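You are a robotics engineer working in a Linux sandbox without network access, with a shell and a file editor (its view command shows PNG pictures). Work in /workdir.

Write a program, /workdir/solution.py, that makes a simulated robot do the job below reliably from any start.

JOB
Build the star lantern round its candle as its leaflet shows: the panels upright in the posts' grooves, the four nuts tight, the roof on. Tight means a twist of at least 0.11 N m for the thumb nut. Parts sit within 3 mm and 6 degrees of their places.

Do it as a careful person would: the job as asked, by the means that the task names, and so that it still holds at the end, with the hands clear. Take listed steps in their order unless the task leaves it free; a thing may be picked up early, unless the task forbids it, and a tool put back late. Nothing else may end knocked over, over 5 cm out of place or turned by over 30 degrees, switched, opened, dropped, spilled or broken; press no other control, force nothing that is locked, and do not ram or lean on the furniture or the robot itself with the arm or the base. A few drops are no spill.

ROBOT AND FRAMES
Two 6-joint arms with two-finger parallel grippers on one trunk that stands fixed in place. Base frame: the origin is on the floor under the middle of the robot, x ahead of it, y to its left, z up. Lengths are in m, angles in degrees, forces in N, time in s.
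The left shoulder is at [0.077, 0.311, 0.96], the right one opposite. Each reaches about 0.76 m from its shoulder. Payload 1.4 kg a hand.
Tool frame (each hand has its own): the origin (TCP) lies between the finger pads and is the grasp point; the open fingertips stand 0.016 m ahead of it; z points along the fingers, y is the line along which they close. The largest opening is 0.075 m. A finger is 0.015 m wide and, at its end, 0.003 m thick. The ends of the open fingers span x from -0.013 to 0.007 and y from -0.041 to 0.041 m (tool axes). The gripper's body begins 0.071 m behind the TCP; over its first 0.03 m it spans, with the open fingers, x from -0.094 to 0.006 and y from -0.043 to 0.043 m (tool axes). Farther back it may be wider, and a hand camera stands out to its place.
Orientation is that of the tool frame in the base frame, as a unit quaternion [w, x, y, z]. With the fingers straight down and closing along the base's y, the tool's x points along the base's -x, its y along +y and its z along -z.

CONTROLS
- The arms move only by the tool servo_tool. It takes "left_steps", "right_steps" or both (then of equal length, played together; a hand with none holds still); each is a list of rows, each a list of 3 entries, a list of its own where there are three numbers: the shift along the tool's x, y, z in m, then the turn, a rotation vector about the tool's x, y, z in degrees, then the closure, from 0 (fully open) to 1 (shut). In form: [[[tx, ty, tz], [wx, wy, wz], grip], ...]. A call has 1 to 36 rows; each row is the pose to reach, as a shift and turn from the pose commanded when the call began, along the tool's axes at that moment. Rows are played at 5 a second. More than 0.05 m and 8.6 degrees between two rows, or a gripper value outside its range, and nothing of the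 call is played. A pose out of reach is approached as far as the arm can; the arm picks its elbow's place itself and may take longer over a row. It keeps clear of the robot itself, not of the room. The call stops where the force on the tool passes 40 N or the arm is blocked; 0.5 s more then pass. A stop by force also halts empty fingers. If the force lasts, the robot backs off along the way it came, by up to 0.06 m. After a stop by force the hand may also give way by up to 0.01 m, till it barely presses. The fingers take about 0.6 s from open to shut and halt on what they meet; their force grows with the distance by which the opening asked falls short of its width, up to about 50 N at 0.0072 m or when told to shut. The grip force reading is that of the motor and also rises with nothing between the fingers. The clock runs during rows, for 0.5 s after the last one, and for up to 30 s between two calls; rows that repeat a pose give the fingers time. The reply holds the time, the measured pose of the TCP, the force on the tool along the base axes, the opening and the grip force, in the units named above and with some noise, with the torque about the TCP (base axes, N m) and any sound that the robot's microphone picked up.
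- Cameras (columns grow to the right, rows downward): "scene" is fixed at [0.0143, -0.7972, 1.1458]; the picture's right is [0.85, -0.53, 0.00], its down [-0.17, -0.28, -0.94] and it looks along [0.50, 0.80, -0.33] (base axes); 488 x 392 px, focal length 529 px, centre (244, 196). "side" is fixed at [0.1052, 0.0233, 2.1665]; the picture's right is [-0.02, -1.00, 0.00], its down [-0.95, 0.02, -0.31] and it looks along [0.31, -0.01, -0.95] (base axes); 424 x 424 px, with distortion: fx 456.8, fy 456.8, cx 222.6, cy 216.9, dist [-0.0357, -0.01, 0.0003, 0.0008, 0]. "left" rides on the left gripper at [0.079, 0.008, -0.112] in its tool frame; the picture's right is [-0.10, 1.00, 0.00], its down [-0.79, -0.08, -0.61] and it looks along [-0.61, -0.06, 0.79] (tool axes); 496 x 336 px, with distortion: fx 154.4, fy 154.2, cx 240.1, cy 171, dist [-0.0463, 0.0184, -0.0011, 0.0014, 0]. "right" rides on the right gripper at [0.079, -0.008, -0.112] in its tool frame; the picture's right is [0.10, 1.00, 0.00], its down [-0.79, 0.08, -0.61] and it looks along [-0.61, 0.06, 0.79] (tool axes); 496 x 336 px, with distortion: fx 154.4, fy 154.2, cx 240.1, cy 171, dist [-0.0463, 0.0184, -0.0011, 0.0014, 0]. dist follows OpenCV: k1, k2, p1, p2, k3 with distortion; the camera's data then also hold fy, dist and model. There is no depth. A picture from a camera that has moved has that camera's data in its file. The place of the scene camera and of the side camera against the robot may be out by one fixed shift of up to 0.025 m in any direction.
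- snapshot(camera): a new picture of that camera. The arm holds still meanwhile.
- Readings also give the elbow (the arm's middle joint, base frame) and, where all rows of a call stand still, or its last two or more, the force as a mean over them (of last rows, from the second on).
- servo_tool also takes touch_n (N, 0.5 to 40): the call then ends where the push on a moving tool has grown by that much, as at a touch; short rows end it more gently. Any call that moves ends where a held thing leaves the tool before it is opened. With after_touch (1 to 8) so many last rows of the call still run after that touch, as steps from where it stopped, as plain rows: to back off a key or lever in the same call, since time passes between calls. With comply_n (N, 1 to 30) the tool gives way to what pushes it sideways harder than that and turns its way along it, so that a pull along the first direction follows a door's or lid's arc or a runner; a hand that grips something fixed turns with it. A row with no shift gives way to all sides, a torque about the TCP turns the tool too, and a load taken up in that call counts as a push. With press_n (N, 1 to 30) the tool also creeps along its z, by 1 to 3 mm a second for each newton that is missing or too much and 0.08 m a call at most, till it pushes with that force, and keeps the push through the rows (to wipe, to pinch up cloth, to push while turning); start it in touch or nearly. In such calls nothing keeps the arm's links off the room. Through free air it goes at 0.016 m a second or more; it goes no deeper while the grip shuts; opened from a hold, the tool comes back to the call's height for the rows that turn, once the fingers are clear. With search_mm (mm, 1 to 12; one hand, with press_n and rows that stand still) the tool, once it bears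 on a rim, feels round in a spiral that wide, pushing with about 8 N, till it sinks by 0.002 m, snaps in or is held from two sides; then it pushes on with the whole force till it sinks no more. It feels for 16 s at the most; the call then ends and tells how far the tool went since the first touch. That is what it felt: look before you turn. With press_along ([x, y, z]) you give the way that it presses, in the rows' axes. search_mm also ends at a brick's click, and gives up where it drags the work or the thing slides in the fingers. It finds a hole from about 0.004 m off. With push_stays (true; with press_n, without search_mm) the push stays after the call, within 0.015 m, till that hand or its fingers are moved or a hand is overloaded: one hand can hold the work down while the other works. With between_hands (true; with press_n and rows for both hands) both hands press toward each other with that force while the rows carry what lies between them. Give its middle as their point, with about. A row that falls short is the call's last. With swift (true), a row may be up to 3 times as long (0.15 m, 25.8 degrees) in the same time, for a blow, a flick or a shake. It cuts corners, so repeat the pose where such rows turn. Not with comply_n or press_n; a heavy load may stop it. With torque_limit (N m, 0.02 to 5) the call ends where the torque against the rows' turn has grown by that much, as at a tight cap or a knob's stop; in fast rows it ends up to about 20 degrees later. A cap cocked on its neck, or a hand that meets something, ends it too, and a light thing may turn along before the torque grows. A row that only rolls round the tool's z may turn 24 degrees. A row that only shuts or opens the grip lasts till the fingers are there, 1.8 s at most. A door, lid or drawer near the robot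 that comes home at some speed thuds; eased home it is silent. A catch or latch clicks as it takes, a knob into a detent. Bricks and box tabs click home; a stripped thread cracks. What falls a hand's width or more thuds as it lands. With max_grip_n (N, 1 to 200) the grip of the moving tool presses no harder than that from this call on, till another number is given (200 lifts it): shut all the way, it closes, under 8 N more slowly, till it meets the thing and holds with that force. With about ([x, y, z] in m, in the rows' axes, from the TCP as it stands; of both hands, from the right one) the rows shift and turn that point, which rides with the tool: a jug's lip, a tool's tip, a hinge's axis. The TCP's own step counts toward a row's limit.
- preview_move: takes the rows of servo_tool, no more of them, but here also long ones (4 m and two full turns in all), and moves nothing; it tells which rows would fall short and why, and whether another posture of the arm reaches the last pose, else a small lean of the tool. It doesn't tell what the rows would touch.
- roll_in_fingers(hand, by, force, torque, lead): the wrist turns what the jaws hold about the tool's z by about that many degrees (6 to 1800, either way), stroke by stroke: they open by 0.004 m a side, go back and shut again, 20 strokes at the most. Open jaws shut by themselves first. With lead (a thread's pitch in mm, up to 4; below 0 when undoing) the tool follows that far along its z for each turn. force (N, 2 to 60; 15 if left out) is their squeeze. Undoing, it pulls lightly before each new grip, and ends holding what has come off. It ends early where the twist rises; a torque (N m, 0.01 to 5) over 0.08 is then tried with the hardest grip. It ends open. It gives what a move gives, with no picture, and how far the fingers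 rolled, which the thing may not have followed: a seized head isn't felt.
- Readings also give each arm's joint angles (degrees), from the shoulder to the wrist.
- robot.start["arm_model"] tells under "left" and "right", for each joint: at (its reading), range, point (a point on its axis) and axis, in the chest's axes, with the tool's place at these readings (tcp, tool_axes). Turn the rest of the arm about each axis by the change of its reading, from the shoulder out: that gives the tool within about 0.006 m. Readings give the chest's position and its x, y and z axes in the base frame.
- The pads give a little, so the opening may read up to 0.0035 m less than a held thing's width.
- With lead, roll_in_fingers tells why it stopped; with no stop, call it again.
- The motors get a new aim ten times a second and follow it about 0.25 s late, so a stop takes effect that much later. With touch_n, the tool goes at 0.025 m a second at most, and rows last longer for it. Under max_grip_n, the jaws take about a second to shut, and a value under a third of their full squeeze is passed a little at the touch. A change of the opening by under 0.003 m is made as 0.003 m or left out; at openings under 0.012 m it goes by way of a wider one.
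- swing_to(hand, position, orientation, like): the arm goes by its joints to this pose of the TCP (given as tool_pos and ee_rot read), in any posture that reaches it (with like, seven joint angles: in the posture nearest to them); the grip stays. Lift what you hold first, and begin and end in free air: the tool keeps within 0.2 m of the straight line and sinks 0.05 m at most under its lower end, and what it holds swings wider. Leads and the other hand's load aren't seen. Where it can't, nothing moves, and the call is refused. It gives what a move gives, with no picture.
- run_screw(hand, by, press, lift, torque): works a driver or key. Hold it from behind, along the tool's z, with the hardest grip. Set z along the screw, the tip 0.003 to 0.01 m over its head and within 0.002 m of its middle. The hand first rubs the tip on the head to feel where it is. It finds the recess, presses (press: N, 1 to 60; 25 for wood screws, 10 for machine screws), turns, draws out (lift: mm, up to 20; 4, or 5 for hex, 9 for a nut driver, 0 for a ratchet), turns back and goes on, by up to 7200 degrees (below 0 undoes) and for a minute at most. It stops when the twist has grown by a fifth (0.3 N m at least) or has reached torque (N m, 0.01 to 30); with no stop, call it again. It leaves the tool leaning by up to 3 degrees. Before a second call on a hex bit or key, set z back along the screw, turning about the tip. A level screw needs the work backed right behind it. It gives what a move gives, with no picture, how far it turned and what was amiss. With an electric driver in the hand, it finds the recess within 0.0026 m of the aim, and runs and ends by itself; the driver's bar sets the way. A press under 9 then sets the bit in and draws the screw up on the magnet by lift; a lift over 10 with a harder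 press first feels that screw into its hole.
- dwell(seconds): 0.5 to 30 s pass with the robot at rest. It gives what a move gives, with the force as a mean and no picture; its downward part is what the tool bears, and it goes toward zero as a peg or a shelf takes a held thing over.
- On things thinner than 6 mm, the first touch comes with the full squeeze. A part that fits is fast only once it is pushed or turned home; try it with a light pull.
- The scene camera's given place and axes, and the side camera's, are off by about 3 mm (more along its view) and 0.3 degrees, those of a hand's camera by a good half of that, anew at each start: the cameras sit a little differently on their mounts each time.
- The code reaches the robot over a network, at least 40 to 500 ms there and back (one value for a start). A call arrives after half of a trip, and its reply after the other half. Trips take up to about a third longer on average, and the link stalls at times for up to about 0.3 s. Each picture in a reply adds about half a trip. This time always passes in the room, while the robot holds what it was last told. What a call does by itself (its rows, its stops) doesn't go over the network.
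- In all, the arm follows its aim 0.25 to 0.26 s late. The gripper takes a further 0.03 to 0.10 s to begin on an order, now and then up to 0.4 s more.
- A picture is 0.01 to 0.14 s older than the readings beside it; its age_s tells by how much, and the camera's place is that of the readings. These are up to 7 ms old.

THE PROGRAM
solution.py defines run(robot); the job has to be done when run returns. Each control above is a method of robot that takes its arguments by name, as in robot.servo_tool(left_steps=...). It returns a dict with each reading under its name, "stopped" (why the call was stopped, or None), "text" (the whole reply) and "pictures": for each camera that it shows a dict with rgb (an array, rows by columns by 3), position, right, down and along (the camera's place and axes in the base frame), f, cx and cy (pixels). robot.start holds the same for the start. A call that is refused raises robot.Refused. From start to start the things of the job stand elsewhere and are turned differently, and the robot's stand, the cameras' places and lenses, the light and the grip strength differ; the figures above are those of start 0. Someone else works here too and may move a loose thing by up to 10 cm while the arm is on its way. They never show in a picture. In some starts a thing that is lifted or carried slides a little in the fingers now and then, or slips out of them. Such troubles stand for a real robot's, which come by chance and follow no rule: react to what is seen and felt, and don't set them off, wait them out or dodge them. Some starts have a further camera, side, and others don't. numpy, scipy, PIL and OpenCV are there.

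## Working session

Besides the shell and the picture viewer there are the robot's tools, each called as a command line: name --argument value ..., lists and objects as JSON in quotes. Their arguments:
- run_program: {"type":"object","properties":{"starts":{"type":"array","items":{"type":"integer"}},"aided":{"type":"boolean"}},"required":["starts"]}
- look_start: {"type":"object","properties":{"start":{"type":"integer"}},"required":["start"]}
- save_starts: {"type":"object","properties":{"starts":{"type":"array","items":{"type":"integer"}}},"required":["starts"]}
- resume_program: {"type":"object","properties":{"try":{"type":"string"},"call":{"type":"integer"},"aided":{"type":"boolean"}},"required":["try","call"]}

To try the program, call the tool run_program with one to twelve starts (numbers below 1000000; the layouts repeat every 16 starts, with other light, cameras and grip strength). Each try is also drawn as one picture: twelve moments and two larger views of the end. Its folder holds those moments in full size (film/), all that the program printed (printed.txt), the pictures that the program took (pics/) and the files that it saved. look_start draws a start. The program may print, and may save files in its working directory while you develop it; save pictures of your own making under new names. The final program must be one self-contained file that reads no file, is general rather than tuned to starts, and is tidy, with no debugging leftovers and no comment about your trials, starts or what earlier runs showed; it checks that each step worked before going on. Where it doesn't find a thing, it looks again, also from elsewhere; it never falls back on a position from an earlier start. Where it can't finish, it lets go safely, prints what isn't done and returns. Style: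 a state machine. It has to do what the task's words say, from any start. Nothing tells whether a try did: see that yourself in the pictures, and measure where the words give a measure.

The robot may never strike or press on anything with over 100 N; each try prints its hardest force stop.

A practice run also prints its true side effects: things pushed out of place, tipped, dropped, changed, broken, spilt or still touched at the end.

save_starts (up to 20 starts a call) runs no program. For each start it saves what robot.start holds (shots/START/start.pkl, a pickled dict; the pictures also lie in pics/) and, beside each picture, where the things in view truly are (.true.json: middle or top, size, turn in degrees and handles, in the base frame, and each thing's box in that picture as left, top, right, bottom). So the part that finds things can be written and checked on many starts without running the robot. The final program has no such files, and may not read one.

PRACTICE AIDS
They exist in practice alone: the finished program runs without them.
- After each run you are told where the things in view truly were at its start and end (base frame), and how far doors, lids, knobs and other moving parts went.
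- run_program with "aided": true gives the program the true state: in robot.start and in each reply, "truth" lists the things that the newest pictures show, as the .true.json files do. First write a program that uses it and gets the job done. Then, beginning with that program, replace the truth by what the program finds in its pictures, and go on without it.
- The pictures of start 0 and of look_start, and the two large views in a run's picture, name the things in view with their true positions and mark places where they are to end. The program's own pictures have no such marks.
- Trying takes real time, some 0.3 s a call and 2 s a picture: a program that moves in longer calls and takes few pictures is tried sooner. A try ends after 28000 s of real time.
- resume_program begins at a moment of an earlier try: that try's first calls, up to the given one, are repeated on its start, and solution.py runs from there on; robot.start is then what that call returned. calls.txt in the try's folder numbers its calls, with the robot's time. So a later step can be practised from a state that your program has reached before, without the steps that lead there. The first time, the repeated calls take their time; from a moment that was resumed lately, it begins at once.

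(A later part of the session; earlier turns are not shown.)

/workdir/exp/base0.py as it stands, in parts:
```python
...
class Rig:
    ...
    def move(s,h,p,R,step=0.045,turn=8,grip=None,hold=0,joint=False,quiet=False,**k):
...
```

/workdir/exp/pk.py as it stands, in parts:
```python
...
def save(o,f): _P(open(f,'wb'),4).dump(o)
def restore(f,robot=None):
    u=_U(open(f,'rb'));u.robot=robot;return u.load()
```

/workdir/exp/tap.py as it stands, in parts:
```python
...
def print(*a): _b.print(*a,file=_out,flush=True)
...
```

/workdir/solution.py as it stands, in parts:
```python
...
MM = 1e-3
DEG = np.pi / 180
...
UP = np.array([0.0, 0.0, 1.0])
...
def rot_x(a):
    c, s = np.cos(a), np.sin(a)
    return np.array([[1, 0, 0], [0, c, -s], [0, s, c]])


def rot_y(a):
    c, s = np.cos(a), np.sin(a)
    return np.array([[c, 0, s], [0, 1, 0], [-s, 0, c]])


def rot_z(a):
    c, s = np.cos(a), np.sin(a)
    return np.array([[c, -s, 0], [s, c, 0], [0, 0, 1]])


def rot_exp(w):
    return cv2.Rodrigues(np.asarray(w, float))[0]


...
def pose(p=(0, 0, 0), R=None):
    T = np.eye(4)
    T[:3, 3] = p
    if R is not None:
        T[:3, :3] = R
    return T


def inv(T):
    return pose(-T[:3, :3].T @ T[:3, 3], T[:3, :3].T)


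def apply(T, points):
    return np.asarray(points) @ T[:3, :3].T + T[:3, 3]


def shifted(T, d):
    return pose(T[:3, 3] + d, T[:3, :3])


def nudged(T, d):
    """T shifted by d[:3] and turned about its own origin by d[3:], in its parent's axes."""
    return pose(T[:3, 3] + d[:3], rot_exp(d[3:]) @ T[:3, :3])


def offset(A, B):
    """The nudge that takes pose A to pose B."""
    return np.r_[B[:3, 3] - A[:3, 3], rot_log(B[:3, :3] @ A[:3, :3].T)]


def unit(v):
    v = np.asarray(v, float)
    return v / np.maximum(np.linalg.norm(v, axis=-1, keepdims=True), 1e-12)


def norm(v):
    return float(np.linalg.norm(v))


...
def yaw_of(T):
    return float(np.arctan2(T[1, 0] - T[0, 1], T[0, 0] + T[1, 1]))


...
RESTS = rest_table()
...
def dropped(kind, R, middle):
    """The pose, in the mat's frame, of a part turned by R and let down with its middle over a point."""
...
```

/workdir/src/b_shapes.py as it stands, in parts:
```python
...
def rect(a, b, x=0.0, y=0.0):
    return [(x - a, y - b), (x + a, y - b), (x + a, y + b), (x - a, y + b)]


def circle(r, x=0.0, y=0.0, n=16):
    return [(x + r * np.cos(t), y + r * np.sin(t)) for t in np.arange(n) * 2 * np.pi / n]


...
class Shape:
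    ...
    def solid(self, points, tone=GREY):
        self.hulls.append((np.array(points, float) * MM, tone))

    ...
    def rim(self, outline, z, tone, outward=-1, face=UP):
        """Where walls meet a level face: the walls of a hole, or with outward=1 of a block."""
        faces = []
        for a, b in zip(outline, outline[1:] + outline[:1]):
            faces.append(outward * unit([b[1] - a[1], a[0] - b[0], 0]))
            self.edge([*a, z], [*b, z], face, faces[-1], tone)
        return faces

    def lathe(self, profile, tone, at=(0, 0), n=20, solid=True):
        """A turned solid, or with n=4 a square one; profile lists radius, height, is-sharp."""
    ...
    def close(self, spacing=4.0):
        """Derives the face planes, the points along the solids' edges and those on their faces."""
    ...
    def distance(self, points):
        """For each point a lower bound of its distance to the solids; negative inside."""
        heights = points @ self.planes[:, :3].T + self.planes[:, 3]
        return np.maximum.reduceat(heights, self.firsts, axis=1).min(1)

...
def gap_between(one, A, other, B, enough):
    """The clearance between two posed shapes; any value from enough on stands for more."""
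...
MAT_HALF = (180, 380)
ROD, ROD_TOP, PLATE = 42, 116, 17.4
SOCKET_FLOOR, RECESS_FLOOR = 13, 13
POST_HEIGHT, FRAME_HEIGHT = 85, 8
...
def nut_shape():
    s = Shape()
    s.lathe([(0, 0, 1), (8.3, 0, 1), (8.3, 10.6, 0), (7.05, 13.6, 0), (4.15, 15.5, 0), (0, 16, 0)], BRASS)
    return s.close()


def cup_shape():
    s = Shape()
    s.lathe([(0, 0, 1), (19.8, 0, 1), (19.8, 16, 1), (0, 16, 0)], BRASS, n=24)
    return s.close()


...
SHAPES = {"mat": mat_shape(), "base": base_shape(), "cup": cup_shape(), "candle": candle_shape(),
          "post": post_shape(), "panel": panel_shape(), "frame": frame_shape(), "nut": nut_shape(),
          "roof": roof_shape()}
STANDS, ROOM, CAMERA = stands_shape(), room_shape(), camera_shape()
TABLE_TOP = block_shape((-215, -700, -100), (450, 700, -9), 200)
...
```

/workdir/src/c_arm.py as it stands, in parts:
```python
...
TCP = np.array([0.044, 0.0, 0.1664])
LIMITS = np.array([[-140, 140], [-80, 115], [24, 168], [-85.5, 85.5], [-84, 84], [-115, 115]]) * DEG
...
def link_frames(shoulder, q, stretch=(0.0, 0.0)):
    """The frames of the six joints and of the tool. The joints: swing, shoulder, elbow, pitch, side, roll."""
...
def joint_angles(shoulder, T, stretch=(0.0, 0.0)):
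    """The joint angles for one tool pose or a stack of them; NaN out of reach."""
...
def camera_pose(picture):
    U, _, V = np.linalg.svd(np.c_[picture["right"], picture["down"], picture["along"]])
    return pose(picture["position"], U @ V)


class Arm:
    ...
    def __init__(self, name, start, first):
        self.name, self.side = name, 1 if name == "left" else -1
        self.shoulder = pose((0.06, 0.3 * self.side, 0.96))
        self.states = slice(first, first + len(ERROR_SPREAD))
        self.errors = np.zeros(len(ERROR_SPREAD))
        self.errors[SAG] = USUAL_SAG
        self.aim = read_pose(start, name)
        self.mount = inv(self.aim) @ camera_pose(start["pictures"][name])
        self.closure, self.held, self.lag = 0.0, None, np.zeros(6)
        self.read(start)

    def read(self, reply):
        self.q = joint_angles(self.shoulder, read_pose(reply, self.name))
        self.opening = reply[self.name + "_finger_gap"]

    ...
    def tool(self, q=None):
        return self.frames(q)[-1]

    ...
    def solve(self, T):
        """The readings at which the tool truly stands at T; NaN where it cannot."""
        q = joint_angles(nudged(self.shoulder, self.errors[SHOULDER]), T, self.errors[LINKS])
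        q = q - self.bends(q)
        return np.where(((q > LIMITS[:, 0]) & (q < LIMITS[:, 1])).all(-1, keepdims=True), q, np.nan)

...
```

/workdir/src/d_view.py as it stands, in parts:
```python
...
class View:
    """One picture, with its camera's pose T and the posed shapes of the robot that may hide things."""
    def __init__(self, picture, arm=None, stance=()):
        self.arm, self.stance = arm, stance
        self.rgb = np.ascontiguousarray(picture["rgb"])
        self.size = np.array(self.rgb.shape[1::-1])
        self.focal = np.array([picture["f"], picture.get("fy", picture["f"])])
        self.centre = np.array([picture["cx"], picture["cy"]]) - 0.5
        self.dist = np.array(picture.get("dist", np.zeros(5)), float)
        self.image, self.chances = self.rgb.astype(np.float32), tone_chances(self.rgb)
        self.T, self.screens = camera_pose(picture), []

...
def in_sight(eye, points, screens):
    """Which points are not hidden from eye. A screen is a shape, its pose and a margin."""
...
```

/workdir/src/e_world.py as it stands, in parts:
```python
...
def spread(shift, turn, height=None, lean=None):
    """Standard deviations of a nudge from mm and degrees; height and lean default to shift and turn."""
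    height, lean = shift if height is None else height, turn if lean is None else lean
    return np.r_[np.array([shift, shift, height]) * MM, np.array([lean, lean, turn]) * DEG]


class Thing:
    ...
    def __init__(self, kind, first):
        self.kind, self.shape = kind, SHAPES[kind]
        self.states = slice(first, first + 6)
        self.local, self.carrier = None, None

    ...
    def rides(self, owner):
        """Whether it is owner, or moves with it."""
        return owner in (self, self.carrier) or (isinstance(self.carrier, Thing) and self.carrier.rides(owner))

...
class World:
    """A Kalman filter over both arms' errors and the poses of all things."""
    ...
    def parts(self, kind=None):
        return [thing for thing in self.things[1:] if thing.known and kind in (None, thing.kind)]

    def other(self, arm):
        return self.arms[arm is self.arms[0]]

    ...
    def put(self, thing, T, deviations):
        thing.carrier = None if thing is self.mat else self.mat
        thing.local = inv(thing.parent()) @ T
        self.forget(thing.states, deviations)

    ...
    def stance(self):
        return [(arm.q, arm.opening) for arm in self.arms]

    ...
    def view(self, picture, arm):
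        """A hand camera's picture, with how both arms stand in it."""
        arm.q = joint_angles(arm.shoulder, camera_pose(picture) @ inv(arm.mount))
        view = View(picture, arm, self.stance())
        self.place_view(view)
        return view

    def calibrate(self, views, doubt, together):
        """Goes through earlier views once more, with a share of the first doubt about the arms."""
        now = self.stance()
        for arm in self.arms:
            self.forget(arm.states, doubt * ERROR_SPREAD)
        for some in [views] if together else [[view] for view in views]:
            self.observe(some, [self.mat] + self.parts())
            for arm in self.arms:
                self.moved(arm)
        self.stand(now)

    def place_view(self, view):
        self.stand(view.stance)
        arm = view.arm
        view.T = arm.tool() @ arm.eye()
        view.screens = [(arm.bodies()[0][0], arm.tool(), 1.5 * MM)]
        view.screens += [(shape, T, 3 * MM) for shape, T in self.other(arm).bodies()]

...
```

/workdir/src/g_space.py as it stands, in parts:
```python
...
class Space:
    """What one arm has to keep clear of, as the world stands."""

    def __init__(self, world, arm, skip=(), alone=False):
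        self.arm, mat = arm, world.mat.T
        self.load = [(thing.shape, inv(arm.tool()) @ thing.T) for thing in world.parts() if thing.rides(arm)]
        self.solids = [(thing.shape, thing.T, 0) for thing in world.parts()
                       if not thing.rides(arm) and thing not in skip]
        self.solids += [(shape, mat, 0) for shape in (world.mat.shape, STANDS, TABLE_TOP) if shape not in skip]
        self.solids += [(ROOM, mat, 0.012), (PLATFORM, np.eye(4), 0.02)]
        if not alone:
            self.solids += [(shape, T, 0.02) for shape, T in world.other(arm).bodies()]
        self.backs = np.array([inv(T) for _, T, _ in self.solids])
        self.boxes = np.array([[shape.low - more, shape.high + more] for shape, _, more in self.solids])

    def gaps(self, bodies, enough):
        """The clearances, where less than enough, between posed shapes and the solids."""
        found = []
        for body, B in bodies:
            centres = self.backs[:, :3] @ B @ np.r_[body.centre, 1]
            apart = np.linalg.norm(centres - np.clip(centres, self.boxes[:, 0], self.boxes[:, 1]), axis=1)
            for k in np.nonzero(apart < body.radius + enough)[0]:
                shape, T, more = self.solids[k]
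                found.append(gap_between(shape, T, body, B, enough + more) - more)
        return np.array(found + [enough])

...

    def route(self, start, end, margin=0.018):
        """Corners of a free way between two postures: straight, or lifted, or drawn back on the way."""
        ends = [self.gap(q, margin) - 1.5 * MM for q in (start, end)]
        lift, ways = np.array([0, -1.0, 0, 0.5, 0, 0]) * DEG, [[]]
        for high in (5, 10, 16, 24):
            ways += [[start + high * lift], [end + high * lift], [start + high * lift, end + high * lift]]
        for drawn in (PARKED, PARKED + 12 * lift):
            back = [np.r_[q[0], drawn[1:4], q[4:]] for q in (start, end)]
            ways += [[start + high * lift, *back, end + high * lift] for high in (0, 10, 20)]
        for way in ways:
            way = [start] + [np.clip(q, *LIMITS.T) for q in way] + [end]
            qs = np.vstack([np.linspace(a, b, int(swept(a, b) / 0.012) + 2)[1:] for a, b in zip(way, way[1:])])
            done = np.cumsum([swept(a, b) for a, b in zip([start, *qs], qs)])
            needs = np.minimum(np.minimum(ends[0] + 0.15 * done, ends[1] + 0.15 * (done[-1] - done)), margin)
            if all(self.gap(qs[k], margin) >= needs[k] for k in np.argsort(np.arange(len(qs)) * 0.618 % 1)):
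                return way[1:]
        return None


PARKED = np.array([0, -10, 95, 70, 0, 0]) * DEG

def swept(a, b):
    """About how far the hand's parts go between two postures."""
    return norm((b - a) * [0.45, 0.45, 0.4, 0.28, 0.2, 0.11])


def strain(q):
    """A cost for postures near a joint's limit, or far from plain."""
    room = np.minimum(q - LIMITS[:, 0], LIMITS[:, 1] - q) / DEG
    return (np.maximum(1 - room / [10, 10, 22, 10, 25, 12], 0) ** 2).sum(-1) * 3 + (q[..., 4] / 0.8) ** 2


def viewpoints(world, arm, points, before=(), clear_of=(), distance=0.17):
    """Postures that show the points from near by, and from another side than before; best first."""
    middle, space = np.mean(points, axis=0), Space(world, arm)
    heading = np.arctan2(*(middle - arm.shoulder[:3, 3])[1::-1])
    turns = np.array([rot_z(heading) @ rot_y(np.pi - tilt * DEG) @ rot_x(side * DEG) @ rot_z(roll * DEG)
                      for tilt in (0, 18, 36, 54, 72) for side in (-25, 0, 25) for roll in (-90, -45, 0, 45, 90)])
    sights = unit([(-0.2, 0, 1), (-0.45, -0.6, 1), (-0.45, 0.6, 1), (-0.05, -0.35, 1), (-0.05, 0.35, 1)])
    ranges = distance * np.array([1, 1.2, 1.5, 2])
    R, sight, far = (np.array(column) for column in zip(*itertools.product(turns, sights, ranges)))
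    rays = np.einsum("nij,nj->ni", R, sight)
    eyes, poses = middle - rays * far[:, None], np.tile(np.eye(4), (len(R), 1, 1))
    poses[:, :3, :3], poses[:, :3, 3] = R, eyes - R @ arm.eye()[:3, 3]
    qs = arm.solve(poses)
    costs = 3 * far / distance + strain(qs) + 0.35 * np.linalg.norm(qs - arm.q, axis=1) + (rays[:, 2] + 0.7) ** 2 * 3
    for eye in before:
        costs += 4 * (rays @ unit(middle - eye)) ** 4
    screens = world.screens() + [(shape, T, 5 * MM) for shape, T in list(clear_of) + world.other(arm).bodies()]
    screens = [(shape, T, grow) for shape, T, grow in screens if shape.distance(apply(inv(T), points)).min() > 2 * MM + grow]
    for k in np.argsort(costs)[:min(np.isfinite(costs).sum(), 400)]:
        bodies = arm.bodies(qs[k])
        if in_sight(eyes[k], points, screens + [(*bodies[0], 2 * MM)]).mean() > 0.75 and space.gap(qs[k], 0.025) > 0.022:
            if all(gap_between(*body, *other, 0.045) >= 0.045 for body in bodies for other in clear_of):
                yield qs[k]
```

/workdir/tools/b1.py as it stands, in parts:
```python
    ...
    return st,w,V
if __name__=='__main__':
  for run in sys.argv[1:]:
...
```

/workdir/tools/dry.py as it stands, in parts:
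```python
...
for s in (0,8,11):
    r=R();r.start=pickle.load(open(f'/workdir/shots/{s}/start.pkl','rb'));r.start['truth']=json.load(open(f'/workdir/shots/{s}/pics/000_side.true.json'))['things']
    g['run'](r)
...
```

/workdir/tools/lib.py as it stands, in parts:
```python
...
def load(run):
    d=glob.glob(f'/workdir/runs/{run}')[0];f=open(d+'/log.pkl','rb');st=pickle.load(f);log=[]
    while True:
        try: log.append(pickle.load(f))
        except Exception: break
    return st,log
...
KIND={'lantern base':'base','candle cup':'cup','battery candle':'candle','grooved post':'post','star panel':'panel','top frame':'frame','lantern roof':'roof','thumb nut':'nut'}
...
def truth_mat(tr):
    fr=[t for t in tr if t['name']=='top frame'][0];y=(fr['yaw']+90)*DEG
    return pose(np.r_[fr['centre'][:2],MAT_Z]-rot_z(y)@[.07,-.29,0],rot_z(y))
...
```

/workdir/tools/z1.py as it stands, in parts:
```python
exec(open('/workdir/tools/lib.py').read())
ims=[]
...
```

View /workdir/view/a.png

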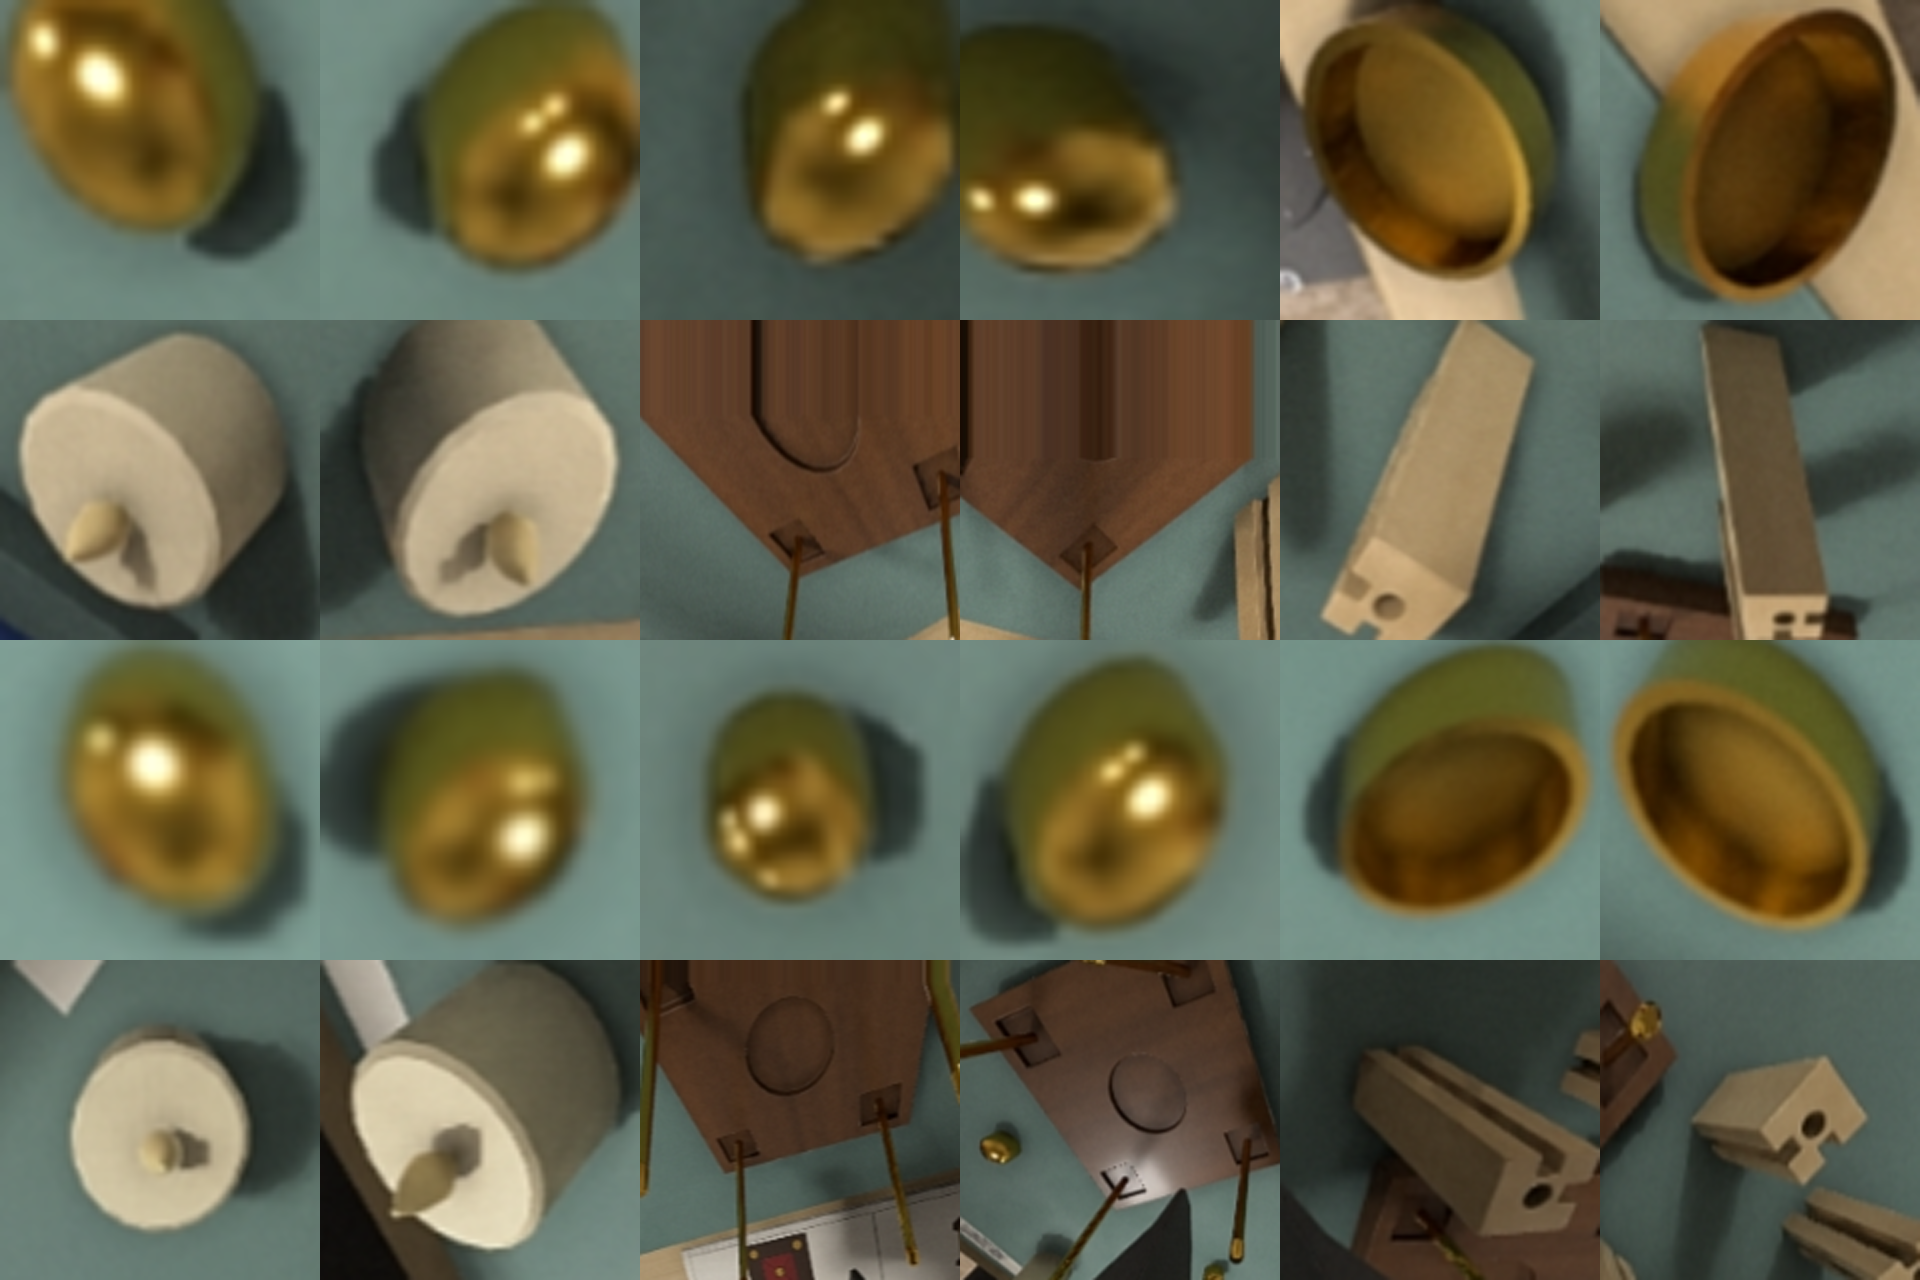

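```bash
cd /workdir
python - <<'EOF'
p='src/b_shapes.py';s=open(p).read()
s=s.replace('''    s.lathe([(0, 0, 1), (19.8, 0, 1), (19.8, 16, 1), (0, 16, 0)], BRASS, n=24)
''','''    s.lathe([(0, 0, 1), (19.8, 0, 1), (19.8, 16, 1), (18, 16, 1), (18, CUP_FLOOR, 1), (0, CUP_FLOOR, 0)],
            BRASS, n=24, solid=False)
    s.solid([(x, y, z) for x, y in circle(19.8, n=12) for z in (0, CUP_FLOOR)], BRASS)
    for k in range(12):
        s.solid([rot_z(turn * np.pi / 6) @ [r, 0, z] for turn in (k, k + 1) for r in (18.4, 19.9) for z in (0, 16)], BRASS)
''')
s=s.replace('''(0, 16, 0)], BRASS)
    return s.close()''','''(0, 16, 0)], BRASS)
    s.rim(circle(2.3, n=10), 0, BRASS, face=-UP)
    return s.close()''')
s=s.replace("SOCKET_FLOOR, RECESS_FLOOR = 13, 13","SOCKET_FLOOR, RECESS_FLOOR, CUP_FLOOR = 14, 14, 2")
open(p,'w').write(s)

p='src/c_arm.py';s=open(p).read()
s=s.replace('''        self.mount = inv(self.aim) @ camera_pose(start["pictures"][name])
        self.closure, self.held, self.lag = 0.0, None, np.zeros(6)
''','''        self.mount = inv(self.aim) @ camera_pose(start["pictures"][name])
        self.closure, self.width = 0.0, 0.0
''')
open(p,'w').write(s)

p='src/e_world.py';s=open(p).read()
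s=s.replace('''        arm.q = joint_angles(arm.shoulder, camera_pose(picture) @ inv(arm.mount))
        view = View(picture, arm, self.stance())
        self.place_view(view)
        return view
''','''        view = View(picture, arm, self.stance())
        self.place_view(view)
        return view
''')
s=s.replace('''        arm = view.arm
        view.T =''','''        arm = view.arm
        arm.q = joint_angles(arm.shoulder, view.reading @ inv(arm.mount))
        view.T =''')
s=s.replace('''    def calibrate(self''','''    def fit_mounts(self, views):
        """The cameras' places as read on their tools; a mean, since the tools' readings are rounded."""
        for k, arm in enumerate(self.arms):
            mounts = [inv(link_frames(arm.shoulder, view.stance[k][0])[-1]) @ view.reading
                      for view in views if view.arm is arm]
            arm.mount = nudged(arm.mount, np.mean([offset(arm.mount, mount) for mount in mounts], axis=0))

    def calibrate(self''')
s=s.replace("self.local, self.carrier = None, None","self.local, self.carrier, self.seat = None, None, None")
open(p,'w').write(s)
p='src/d_view.py';s=open(p).read()
s=s.replace("self.T, self.screens = camera_pose(picture), []","self.T = self.reading = camera_pose(picture)\n        self.screens = []")
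open(p,'w').write(s)

p='src/g_space.py';s=open(p).read()
a=s.index("    def route(");b=s.index("PARKED =")
s=s[:a]+'''    def exits(self, q):
        """Postures that lead away from the table: none, straight up, straight back, or by the shoulder."""
        T = self.arm.tool(q)
        moves = self.arm.solve(np.array([shifted(T, d) for d in (0.04 * UP, -0.05 * T[:3, 2], 0.09 * UP)]))
        lifts = [np.clip(q + high * np.array([0, -1, 0, 0.4, 0, 0]) * DEG, *LIMITS.T) for high in (7, 14, 24)]
        return [q] + sorted((p for p in [*moves, *lifts] if not np.isnan(p[0])), key=lambda p: swept(p, q))

    def free(self, a, b, first, last):
        """Whether the way from a to b keeps a clearance that starts at first and ends at last."""
        length = swept(a, b)
        u = np.linspace(0, 1, int(length / 0.012) + 2)
        needs = np.minimum(np.minimum(first + 0.15 * length * u, last + 0.15 * length * (1 - u)), MARGIN)
        return all(self.gap(a + u[k] * (b - a), MARGIN) >= needs[k] for k in np.argsort(np.arange(len(u)) * 0.618 % 1))

    def route(self, start, end):
        """The corners of a free way between two postures, or None."""
        sides = []
        for q in (start, end):
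            gap = self.gap(q, MARGIN) - 1.5 * MM
            exits = [(p, self.gap(p, MARGIN) - 1.5 * MM) for p in self.exits(q)]
            sides.append([(k, p, own) for k, (p, own) in enumerate(exits) if self.free(q, p, gap, own)])
        pairs = sorted(itertools.product(*sides), key=lambda pair: pair[0][0] + pair[1][0])
        for (i, a, first), (j, b, last) in pairs:
            if self.free(a, b, first, last):
                return [a] * (i > 0) + [b] * (j > 0) + [end]
        for (i, a, first), (j, b, last) in pairs:
            one, two = (np.r_[q[0], PARKED[1:4], q[4:]] for q in (a, b))
            if all(self.free(*leg) for leg in ((a, one, first, MARGIN), (two, b, MARGIN, last), (one, two, MARGIN, MARGIN))):
                return [a] * (i > 0) + [one, two] + [b] * (j > 0) + [end]
        return None


MARGIN = 0.018
'''+s[b:]
a=s.index("def viewpoints(")
s=s[:a]+'''def viewpoints(world, arm, points, before=(), busy=(), distance=0.17):
    """Postures that show the points from near by, and from another side than before; best first.

    The posed shapes in busy are where the other arm is going to be.
    """
    middle, space = np.mean(points, axis=0), Space(world, arm)
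    heading = np.arctan2(*(middle - arm.shoulder[:3, 3])[1::-1])
    turns = np.array([rot_z(heading) @ rot_y(np.pi - tilt * DEG) @ rot_x(side * DEG) @ rot_z(roll * DEG)
                      for tilt in (0, 18, 36, 54, 72) for side in (-25, 0, 25) for roll in (-90, -45, 0, 45, 90)])
    sights = unit([(-0.3, 0, 1), (-0.55, -0.6, 1), (-0.55, 0.6, 1), (-0.2, -0.35, 1), (-0.2, 0.35, 1)])
    ranges = distance * np.array([1, 1.2, 1.5, 2])
    R, sight, far = (np.array(column) for column in zip(*itertools.product(turns, sights, ranges)))
    rays, poses = np.einsum("nij,nj->ni", R, sight), np.tile(np.eye(4), (len(R), 1, 1))
    poses[:, :3, :3], poses[:, :3, 3] = R, middle - rays * far[:, None] - R @ arm.eye()[:3, 3]
    qs, eyes = np.vstack([arm.solve(poses), arm.q]), np.vstack([poses, [arm.tool()]]) @ arm.eye()
    seen = np.einsum("npi,nij->npj", points - eyes[:, None, :3, 3], eyes[:, :3, :3])
    framed = (np.abs(seen[..., :2]) < seen[..., 2:] * [1.4, 0.98]).all((1, 2))
    rays = middle - eyes[:, :3, 3]
    costs = 3 * np.linalg.norm(rays, axis=1) / distance + 3 * (unit(rays)[:, 2] + 0.65) ** 2
    costs += strain(qs) + 0.35 * np.linalg.norm(qs - arm.q, axis=1) + np.where(framed, 0, np.nan)
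    costs[-1] -= 0.7
    for eye in before:
        costs += 4 * (unit(rays) @ unit(middle - eye)) ** 4
    screens = [(shape, T, grow) for shape, T, grow in world.screens()
               if shape.distance(apply(inv(T), points)).min() > 2 * MM + grow]
    screens += [(shape, T, 3 * MM) for shape, T in (busy[:4] or world.other(arm).bodies())]
    for k in np.argsort(costs)[:min(np.isfinite(costs).sum(), 500)]:
        bodies = arm.bodies(qs[k])
        if (in_sight(eyes[k, :3, 3], points, screens + [(*bodies[0], 2 * MM)]).mean() > 0.7
                and space.gap(qs[k], 0.025) > 0.022
                and all(gap_between(*body, *other, 0.045) >= 0.045 for body in bodies for other in busy)):
            yield qs[k]
'''
open(p,'w').write(s)
EOF
cat > src/h_plan.py <<'EOF'


# ---------------------------------------------------------------- grasps and places

class Grasps:
    """All ways to hold one kind of part: the tool's poses in the part's frame, the widths and the costs.

    A hold is a point of the part, the turns of the closing line about the part's axis, the width there,
    how far ahead of the TCP the point lies, a cost, and the slants at which the fingers may meet it.
    """

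    def __init__(self, holds, step=6):
        rows = []
        for point, turns, width, ahead, cost, slants in holds:
            for turn, tilt, slant in itertools.product(turns, np.arange(-180, 180, step), slants):
                held = pose(np.array(point) * MM, rot_z(turn * DEG) @ rot_y((180 - tilt) * DEG))
                back = pose((MM, 0, -ahead * MM))
                rows.append((held @ pose(R=rot_x(slant * DEG)) @ back, held @ back, width * MM,
                             cost + min((tilt / 30) ** 2, 3) + (slant / 9) ** 2, ahead * MM, tilt))
        self.taken, self.held, self.width, self.cost, self.ahead, self.tilt = map(np.array, zip(*rows))


ROUND, SQUARE = range(0, 360, 10), range(0, 360, 90)
GRASPS = {
    "base": Grasps([((x, y, 99), range(0, 360, 20), 4, 3, 0, [0]) for x, y in rect(ROD, ROD)], 10),
    "cup": Grasps([((0, 0, 13), ROUND, 39.6, 11, 0, [0]), ((0, 0, 8), ROUND, 39.6, 11, 1, [0])]),
    "candle": Grasps([((0, 0, 32), ROUND, 34, 7, 0, [0]), ((0, 0, 22), ROUND, 34, 7, 1, [0])]),
    "post": Grasps([((0, 0, 73), SQUARE, 19.8, 5, 0, [0]), ((0, 0, 73), SQUARE, 19.8, 10, 1, [0])]),
    "panel": Grasps([((0, 0, 72), (0, 180), 4, 8, 0, range(-28, 29, 4)), ((0, 0, 76), (90, 270), 72, 13, 14, [0])]),
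    "frame": Grasps([(rot_z(turn * DEG) @ [x, 42.15, 4], (turn, turn + 180), 35.7, 8, abs(x) / 8, [0])
                     for turn in SQUARE for x in (-10, 0, 10)]),
    "nut": Grasps([((0, 0, 7), ROUND, 16.6, 11, 0, [0]), ((0, 0, 8), ROUND, 16.6, 13, 1, [0])]),
    "roof": Grasps([((0, 0, 38), ROUND, 16, 11, 0, [0])])}

# Per kind: its foot over the base's foot when seated, how far it slides in, and the height it comes down from.
FRAME_FLOOR = SOCKET_FLOOR + POST_HEIGHT
SEATING = {kind: np.array(heights) * MM for kind, heights in {
    "cup": (RECESS_FLOOR, PLATE - RECESS_FLOOR, 108), "candle": (RECESS_FLOOR + CUP_FLOOR, 16 - CUP_FLOOR, 106),
    "post": (SOCKET_FLOOR, ROD_TOP - SOCKET_FLOOR, 110), "panel": (PLATE, FRAME_FLOOR - PLATE, 90),
    "frame": (FRAME_FLOOR, ROD_TOP - FRAME_FLOOR, 27), "nut": (ROD_TOP - 2, 2, 12),
    "roof": (FRAME_FLOOR + FRAME_HEIGHT - 7, 7, 30)}.items()}
BACK, SPARES = 0.045, (6 * MM, 3.5 * MM)


class Goal:
    """A pose for a part: on the mat, or in one of the base's numbered seats."""

    def __init__(self, carrier, local, cost=0.0, seat=None):
        self.carrier, self.local, self.cost, self.seat = carrier, local, cost, seat

    @property
    def T(self):
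        return self.carrier.T @ self.local


def seats(world, kind):
    """The free seats for a kind, each with every turn that fits."""
    taken = [thing.seat for thing in world.parts(kind)]
    at, count, turns = {"post": ((-ROD, -ROD), 4, [0]), "nut": ((-ROD, -ROD), 4, ROUND),
                        "panel": ((0, -ROD), 4, (0, 180)), "frame": ((0, 0), 1, SQUARE),
                        "roof": ((0, 0), 1, SQUARE)}.get(kind, ((0, 0), 1, range(0, 360, 5)))
    foot = np.r_[np.array(at) * MM, SEATING[kind][0]]
    return [Goal(world.base, pose(R=rot_z(k * np.pi / 2)) @ pose(foot, rot_z(turn * DEG)), seat=k)
            for k in range(count) if k not in taken for turn in turns]


def spot_grid(step):
    x, y = np.meshgrid(*(np.arange(-half, half + 1, step) * MM for half in MAT_HALF))
    return np.c_[x.ravel(), y.ravel(), np.zeros(x.size)]


def spans(world, spots):
    """How far points on the mat are from the left and from the right arm's upright axis."""
    return [np.linalg.norm((apply(world.mat.T, spots) - arm.shoulder[:3, 3])[:, :2], axis=1) for arm in world.arms]


def outline_on_mat(world, thing):
    return apply(inv(world.mat.T) @ thing.T, thing.shape.wire[::3])[:, :2]


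def work_spots(world):
    """Places for the base where both arms can work on it, each with the small parts that lie in the way."""
    spots, found = spot_grid(6), []
    left, right = spans(world, spots)
    reach = ((left - 0.375) / np.where(left > 0.375, 0.028, 0.05)) ** 2 + (np.maximum(right - 0.47, 0) / 0.045) ** 2
    spots, reach = spots[reach < 20], reach[reach < 20]
    others = [(thing, outline_on_mat(world, thing)) for thing in world.parts() if not thing.rides(world.base)]
    for yaw in np.arange(-45, 45, 15) * DEG:
        R, cost, blocked = rot_z(yaw), reach.copy(), []
        cost[(np.abs(spots[:, :2]) + 0.06 * np.abs(R[0]).sum() > np.array(MAT_HALF) * MM).any(1)] = np.inf
        for thing, points in others + [(None, STANDS.wire[::3, :2])]:
            gap = np.abs((points - spots[:, None, :2]) @ R[:2, :2]).max(2).min(1) - 0.06
            if thing and thing.kind in ("cup", "candle", "nut", "roof"):
                cost += np.where(gap < 0.025, 1.5, np.maximum(1 - gap / 0.05, 0) * 2)
                blocked.append((thing, gap < 0.025))
            else:
                cost += np.where(gap < 0.015, np.inf, np.maximum(1 - gap / 0.07, 0) ** 2 * 8)
        found += [(Goal(world.mat, pose(spots[k], R), cost[k]), [thing for thing, near in blocked if near[k]])
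                  for k in np.argsort(cost)[:8] if np.isfinite(cost[k])]
    return sorted(found, key=lambda entry: entry[0].cost)


def rests(world, thing, rest, site):
    """Free places on the mat, near the left arm, to put a part down at. The base is to stand at site."""
    spots, shape = spot_grid(15), thing.shape
    size = np.linalg.norm(((shape.tips - shape.centre) @ rest.T)[:, :2], axis=1).max()
    points = [outline_on_mat(world, other) for other in world.parts() if other is not thing]
    points = np.vstack(points + [STANDS.wire[:, :2], apply(site, SHAPES["base"].skin[:, :3])[:, :2]])
    room = np.linalg.norm(points - spots[:, None, :2], axis=2).min(1) - size
    cost = (np.maximum(spans(world, spots)[0] - 0.4, 0) / 0.05) ** 2 + np.maximum(1 - room / 0.06, 0) ** 2 * 6
    cost += 3 * np.linalg.norm(spots - apply(thing.local, shape.centre), axis=1)
    cost[(room < 0.018) | (np.abs(spots[:, :2]) + size + 6 * MM > np.array(MAT_HALF) * MM).any(1)] = np.inf
    goals = []
    while len(goals) < 14 * 24 and np.isfinite(cost.min()):
        k = cost.argmin()
        T = dropped(thing.kind, rest, spots[k])
        goals += [Goal(world.mat, pose(spots[k], rot_z(turn * DEG)) @ shifted(T, -spots[k]), cost[k])
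                  for turn in range(0, 360, 15)]
        cost[np.linalg.norm(spots - spots[k], axis=1) < 0.04] = np.inf
    return goals


class Move:
    """A plan to take a part and put it at a goal."""

    def __init__(self, arm, thing, k, goal):
        self.arm, self.thing, self.goal = arm, thing, goal
        grasps = GRASPS[thing.kind]
        self.taken, self.held, self.width = grasps.taken[k], grasps.held[k], grasps.width[k]
        self.pinch = np.array([-MM, 0, grasps.ahead[k]])
        self.lift = 0.017 if thing.kind == "panel" else 0.012
        self.rise = 0.015 if goal.seat is None else SEATING[thing.kind][2]
        self.opening = self.parting = self.retreat = None

    def opened(self, spare):
        return float(np.clip(self.width + 2 * spare, 0.014, 0.075))

    def crowding(self, space, poses, opening, load=False):
        """A cost for the nearness of things along the tool's way; infinite where it would touch."""
        cost = 0
        for q in self.arm.solve(np.array(poses)):
            if np.isnan(q[0]):
                return np.inf
            bodies = self.arm.bodies(q, opening)
            gaps = space.gaps([(self.thing.shape, bodies[0][1] @ inv(self.held))] if load else bodies, 0.007)
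            if gaps.min() < (-1 if load else 0.9) * MM:
                return np.inf
            cost += (np.maximum(1 - gaps / 0.007, 0) ** 2).sum()
        return 3 * cost / len(poses)

    def rate_taking(self, space, without):
        """Chooses the opening. The second space lacks the part itself."""
        T = self.thing.T @ self.taken
        way = [shifted(T, -T[:3, 2] * back) for back in np.linspace(0, BACK, 4)]
        cost, self.opening = min((self.crowding(space, way, self.opened(spare)) + k, self.opened(spare))
                                 for k, spare in enumerate(SPARES))
        return cost if np.isinf(cost) else cost + self.crowding(without, [shifted(T, UP * self.lift)], self.width)

    def rate_placing(self, without, placed):
        """Chooses how to let go and leave. The second space has the part at its goal."""
        T = self.goal.T @ self.held
        self.parting = self.opened(3 * MM)
        way = [shifted(T, UP * high) for high in np.linspace(0, self.rise, int(self.rise / 0.016) + 2)]
        cost = self.crowding(without, way, self.width)
        if self.goal.seat is None and np.isfinite(cost):
            cost += self.crowding(without, way[-1:], self.width, load=True)
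        if np.isinf(cost):
            return cost
        far = 0.1 if self.thing.kind in ("cup", "candle") and self.goal.seat is not None else 0.04
        ways = [-T[:3, 2] * far, UP * far]
        costs = [self.crowding(placed, [shifted(T, d * part) for part in np.linspace(0, 1, 6)], self.parting) for d in ways]
        self.retreat = ways[int(np.argmin(costs))]
        return cost + min(costs)


def turning_cost(arm, poses):
    """For each of the tool's poses, a cost for how little of a turn about its axis is in reach."""
    turns = np.array([pose(R=rot_z(turn * DEG)) for turn in (-40, -20, 20, 40)])
    return strain(arm.solve(poses[..., None, :, :] @ turns)).max(-1)


def plan_move(world, thing, goals):
    """The cheapest way for either arm to take a part to one of the goals: its cost and the Move."""
    grasps, options = GRASPS[thing.kind], []
    ends, seated = np.array([goal.T for goal in goals]), goals[0].seat is not None
    sample = Move(None, thing, 0, goals[0])

    def effort(arm, poses, high):
        raised, backed = poses.copy(), poses.copy()
        raised[..., 2, 3] += high
        backed[..., :3, 3] -= BACK * poses[..., :3, 2]
        cost = strain(arm.solve(np.array([poses, raised, backed]))).max(0)
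        return np.where(poses[..., 2, 2] < -0.2, cost + 1.5 * (1 + poses[..., 2, 2]), np.nan)

    for arm in world.arms:
        first = grasps.cost + effort(arm, thing.T @ grasps.taken, sample.lift)
        if seated and thing.kind == "nut":
            first[grasps.tilt != 0] = np.nan
        usable = np.argsort(first)[:min(np.isfinite(first).sum(), 400)]
        places = ends @ grasps.held[usable, None]
        total = first[usable, None] + effort(arm, places, sample.rise) + [goal.cost for goal in goals]
        if seated and thing.kind == "nut":
            total += turning_cost(arm, places)
        options += [(total[i, j], arm, usable[i], goals[j], places[i, j]) for i, j in zip(*np.nonzero(np.isfinite(total)))]
    spaces = {arm: (Space(world, arm, alone=True), Space(world, arm, [thing], alone=True)) for arm in world.arms}
    best, rated = (np.inf, None), {}
    for cost, arm, k, goal, place in sorted(options, key=lambda option: option[0]):
        if cost + 1 > best[0] or len(rated) > (1500 if best[1] is None else 300):
            break
        move, (space, without) = Move(arm, thing, k, goal), spaces[arm]
        taking, placing = (arm, k), (arm, (place / MM).round().astype(int).tobytes(), move.width)
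        if taking not in rated and rated.get(placing, [0])[0] < np.inf:
            rated[taking] = move.rate_taking(space, without), move.opening
        if placing not in rated and rated[taking][0] < np.inf:
            placed = Space(world, arm, [thing], alone=True, more=[(thing.shape, goal.T)])
            rated[placing] = move.rate_placing(without, placed), move.parting, move.retreat
        if taking in rated and placing in rated and cost + rated[taking][0] + rated[placing][0] < best[0]:
            move.opening, move.parting, move.retreat = rated[taking][1:] + rated[placing][1:]
            best = cost + rated[taking][0] + rated[placing][0], move
    return best
EOF
python - <<'EOF'
p='/workdir/src/g_space.py';s=open(p).read()
s=s.replace("def __init__(self, world, arm, skip=(), alone=False):","def __init__(self, world, arm, skip=(), alone=False, more=()):")
s=s.replace("        self.solids += [(shape, mat, 0) for shape in (world.mat.shape, STANDS, TABLE_TOP) if shape not in skip]\n","        self.solids += [(shape, mat, 0) for shape in (world.mat.shape, STANDS, TABLE_TOP)] + [(*body, 0) for body in more]\n")
s=s.replace("[shape.low - more, shape.high + more] for shape, _, more in","[shape.low - grow, shape.high + grow] for shape, _, grow in").replace("shape, T, more = self.solids[k]","shape, T, grow = self.solids[k]").replace("enough + more) - more","enough + grow) - grow")
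open(p,'w').write(s)
EOF
cat > tools/p1.py <<'EOF'
exec(open('/workdir/tools/lib.py').read())
def world_of(s):
    st=pickle.load(open(f'/workdir/shots/{s}/start.pkl','rb'));T={}
    for f in glob.glob(f'/workdir/shots/{s}/pics/*.true.json'):
        for t in json.load(open(f))['things']: T[(t['name'],tuple(t['centre']))]=t
    tr=list(T.values());w=World(st);w.put(w.mat,truth_mat(tr),spread(1,1))
    for t in tr:
        k=KIND[t['name']];th=[x for x in w.things if x.kind==k and not x.known][0];c=apply(inv(w.mat.T),t['centre']);R=rot_z(t['yaw']*DEG-yaw_of(w.mat.T))
        if t['tilt']>80: R=R@rot_x(np.pi/2)
        elif t['tilt']>5: R=rot_exp(np.array([0,-1.,0] if abs(c[0])>.17 else [-np.sign(c[1]),0,0])*t['tilt']*DEG)@R
        w.put(th,w.mat.T@dropped(k,R,c),spread(1,1))
    for a in w.arms: a.q=PARKED.copy();a.errors[:]=0
    return w
def do(w,c,m):
    t=m.thing;a=m.arm;P=t.T@m.taken;Q=m.goal.T@m.held
    o=f'{t.kind[:4]}{"" if m.goal.seat is None else m.goal.seat}{a.name[0].upper()}{c:.0f}({np.degrees(np.arccos(-P[2,2])):.0f}/{np.degrees(np.arccos(-Q[2,2])):.0f})'
    sl=np.degrees(norm(offset(m.taken,m.held)[3:]))
    if sl>1: o+=f's{sl:.0f}'
    if m.width>.07: o+='EDGE'
    t.carrier,t.local,t.seat=m.goal.carrier,m.goal.local,m.goal.seat
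    return o
def relay(w,t,site):
    for R,_ in RESTS[t.kind]:
        c,m=plan_move(w,t,rests(w,t,R,site))
        if m: return '~'+do(w,c,m)
    return 'NORELAY-'+t.kind
if __name__=='__main__':
  for s in map(int,sys.argv[1:]):
    w=world_of(s);t0=time.time();g,bl=work_spots(w)[0];o=[f'{s}: spot {g.T[:2,3].round(3)} {np.degrees(yaw_of(g.T)):.0f} c{g.cost:.1f}']
    for t in bl: o.append(relay(w,t,g.local))
    c,m=plan_move(w,w.base,[Goal(w.mat,g.local@pose(R=rot_z(k*np.pi/2))) for k in range(4)]);o.append(do(w,c,m) if m else 'NOBASE')
    for k in ['cup','candle']+['post']*4+['panel']*4+['frame']+['nut']*len(w.parts('nut'))+['roof']:
        for att in range(3):
            L=sorted([t for t in w.parts(k) if t.seat is None],key=lambda t:norm(t.middle-w.arms[0].shoulder[:3,3]));t=L[0]
            c,m=plan_move(w,t,seats(w,k))
            if m: o.append(do(w,c,m));break
            o.append(relay(w,t,w.base.local))
        else: o.append('FAIL');break
    print(*o,f't={time.time()-t0:.0f}',flush=True)
EOF
export OMP_NUM_THREADS=1 OPENBLAS_NUM_THREADS=1; timeout 500 python tools/p1.py 0 2 > /tmp/o1 2>&1 & timeout 500 python tools/p1.py 11 15 > /tmp/o2 2>&1; wait; cat /tmp/o1 /tmp/o2
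```

```text
0: spot [0.415 0.094] 0 c10.1 ~nutL2(0/0) baseR0(0/0) cup0L1(18/18) cand0L1(0/0) post0L1(6/6) post1L1(12/12) post3L2(24/24) post2L2(24/24) pane0L0(0/0) pane3L0(7/6)s4 pane1L1(10/6)s8 pane2L5(20/12)s16 fram0R2(18/18) nut0L1(0/0) ~nutR3(0/0) nut1L1(0/0) ~nutR4(0/0) nut3L1(0/0) roof0R1(11/24) t=20
2: spot [0.365 0.024] 0 c3.5 baseL0(0/0) cup0L1(18/18) ~candL12(37/54) cand0L1(0/0) post3L1(0/0) post0L1(6/6) post2L1(6/6) post1L1(18/18) pane3L0(0/0) pane2L0(0/0) pane0L1(13/12)s4 pane1L1(14/12)s8 fram0R0(0/0) nut3L1(0/0) nut0R1(0/0) nut1R2(0/0) roof0R1(6/6) t=7
11: spot [0.265 0.012] 0 c3.0 ~cupL1(0/0) baseL0(0/0) cup0L2(18/18) cand0R1(0/0) post3L1(0/0) post2L1(0/0) post1L1(6/6) post0L1(0/0) pane3L0(0/0) pane1L0(0/0) pane2L0(0/0) pane0L0(0/0) fram0R0(0/0) nut0L1(0/0) ~nutL9(24/24) nut3L1(0/0) nut2L1(0/0) roof0R0(0/0) t=15
15: spot [0.42  0.079] 1 c10.5 ~nutL3(0/0) baseR0(0/0) cup0L1(18/18) cand0L1(0/0) post0L1(6/6) post1L1(12/12) post3L2(24/24) post2L2(30/30) pane0L0(0/0) pane3L0(7/6)s4 pane1L2(14/12)s8 pane2L6(23/12)s20 fram0R1(12/12) nut0L1(0/0) ~nutR4(0/0) nut1L1(0/0) ~nutR9(0/0) ~nutL12(42/48) nut3L2(0/0) roof0R2(24/24) t=25
```

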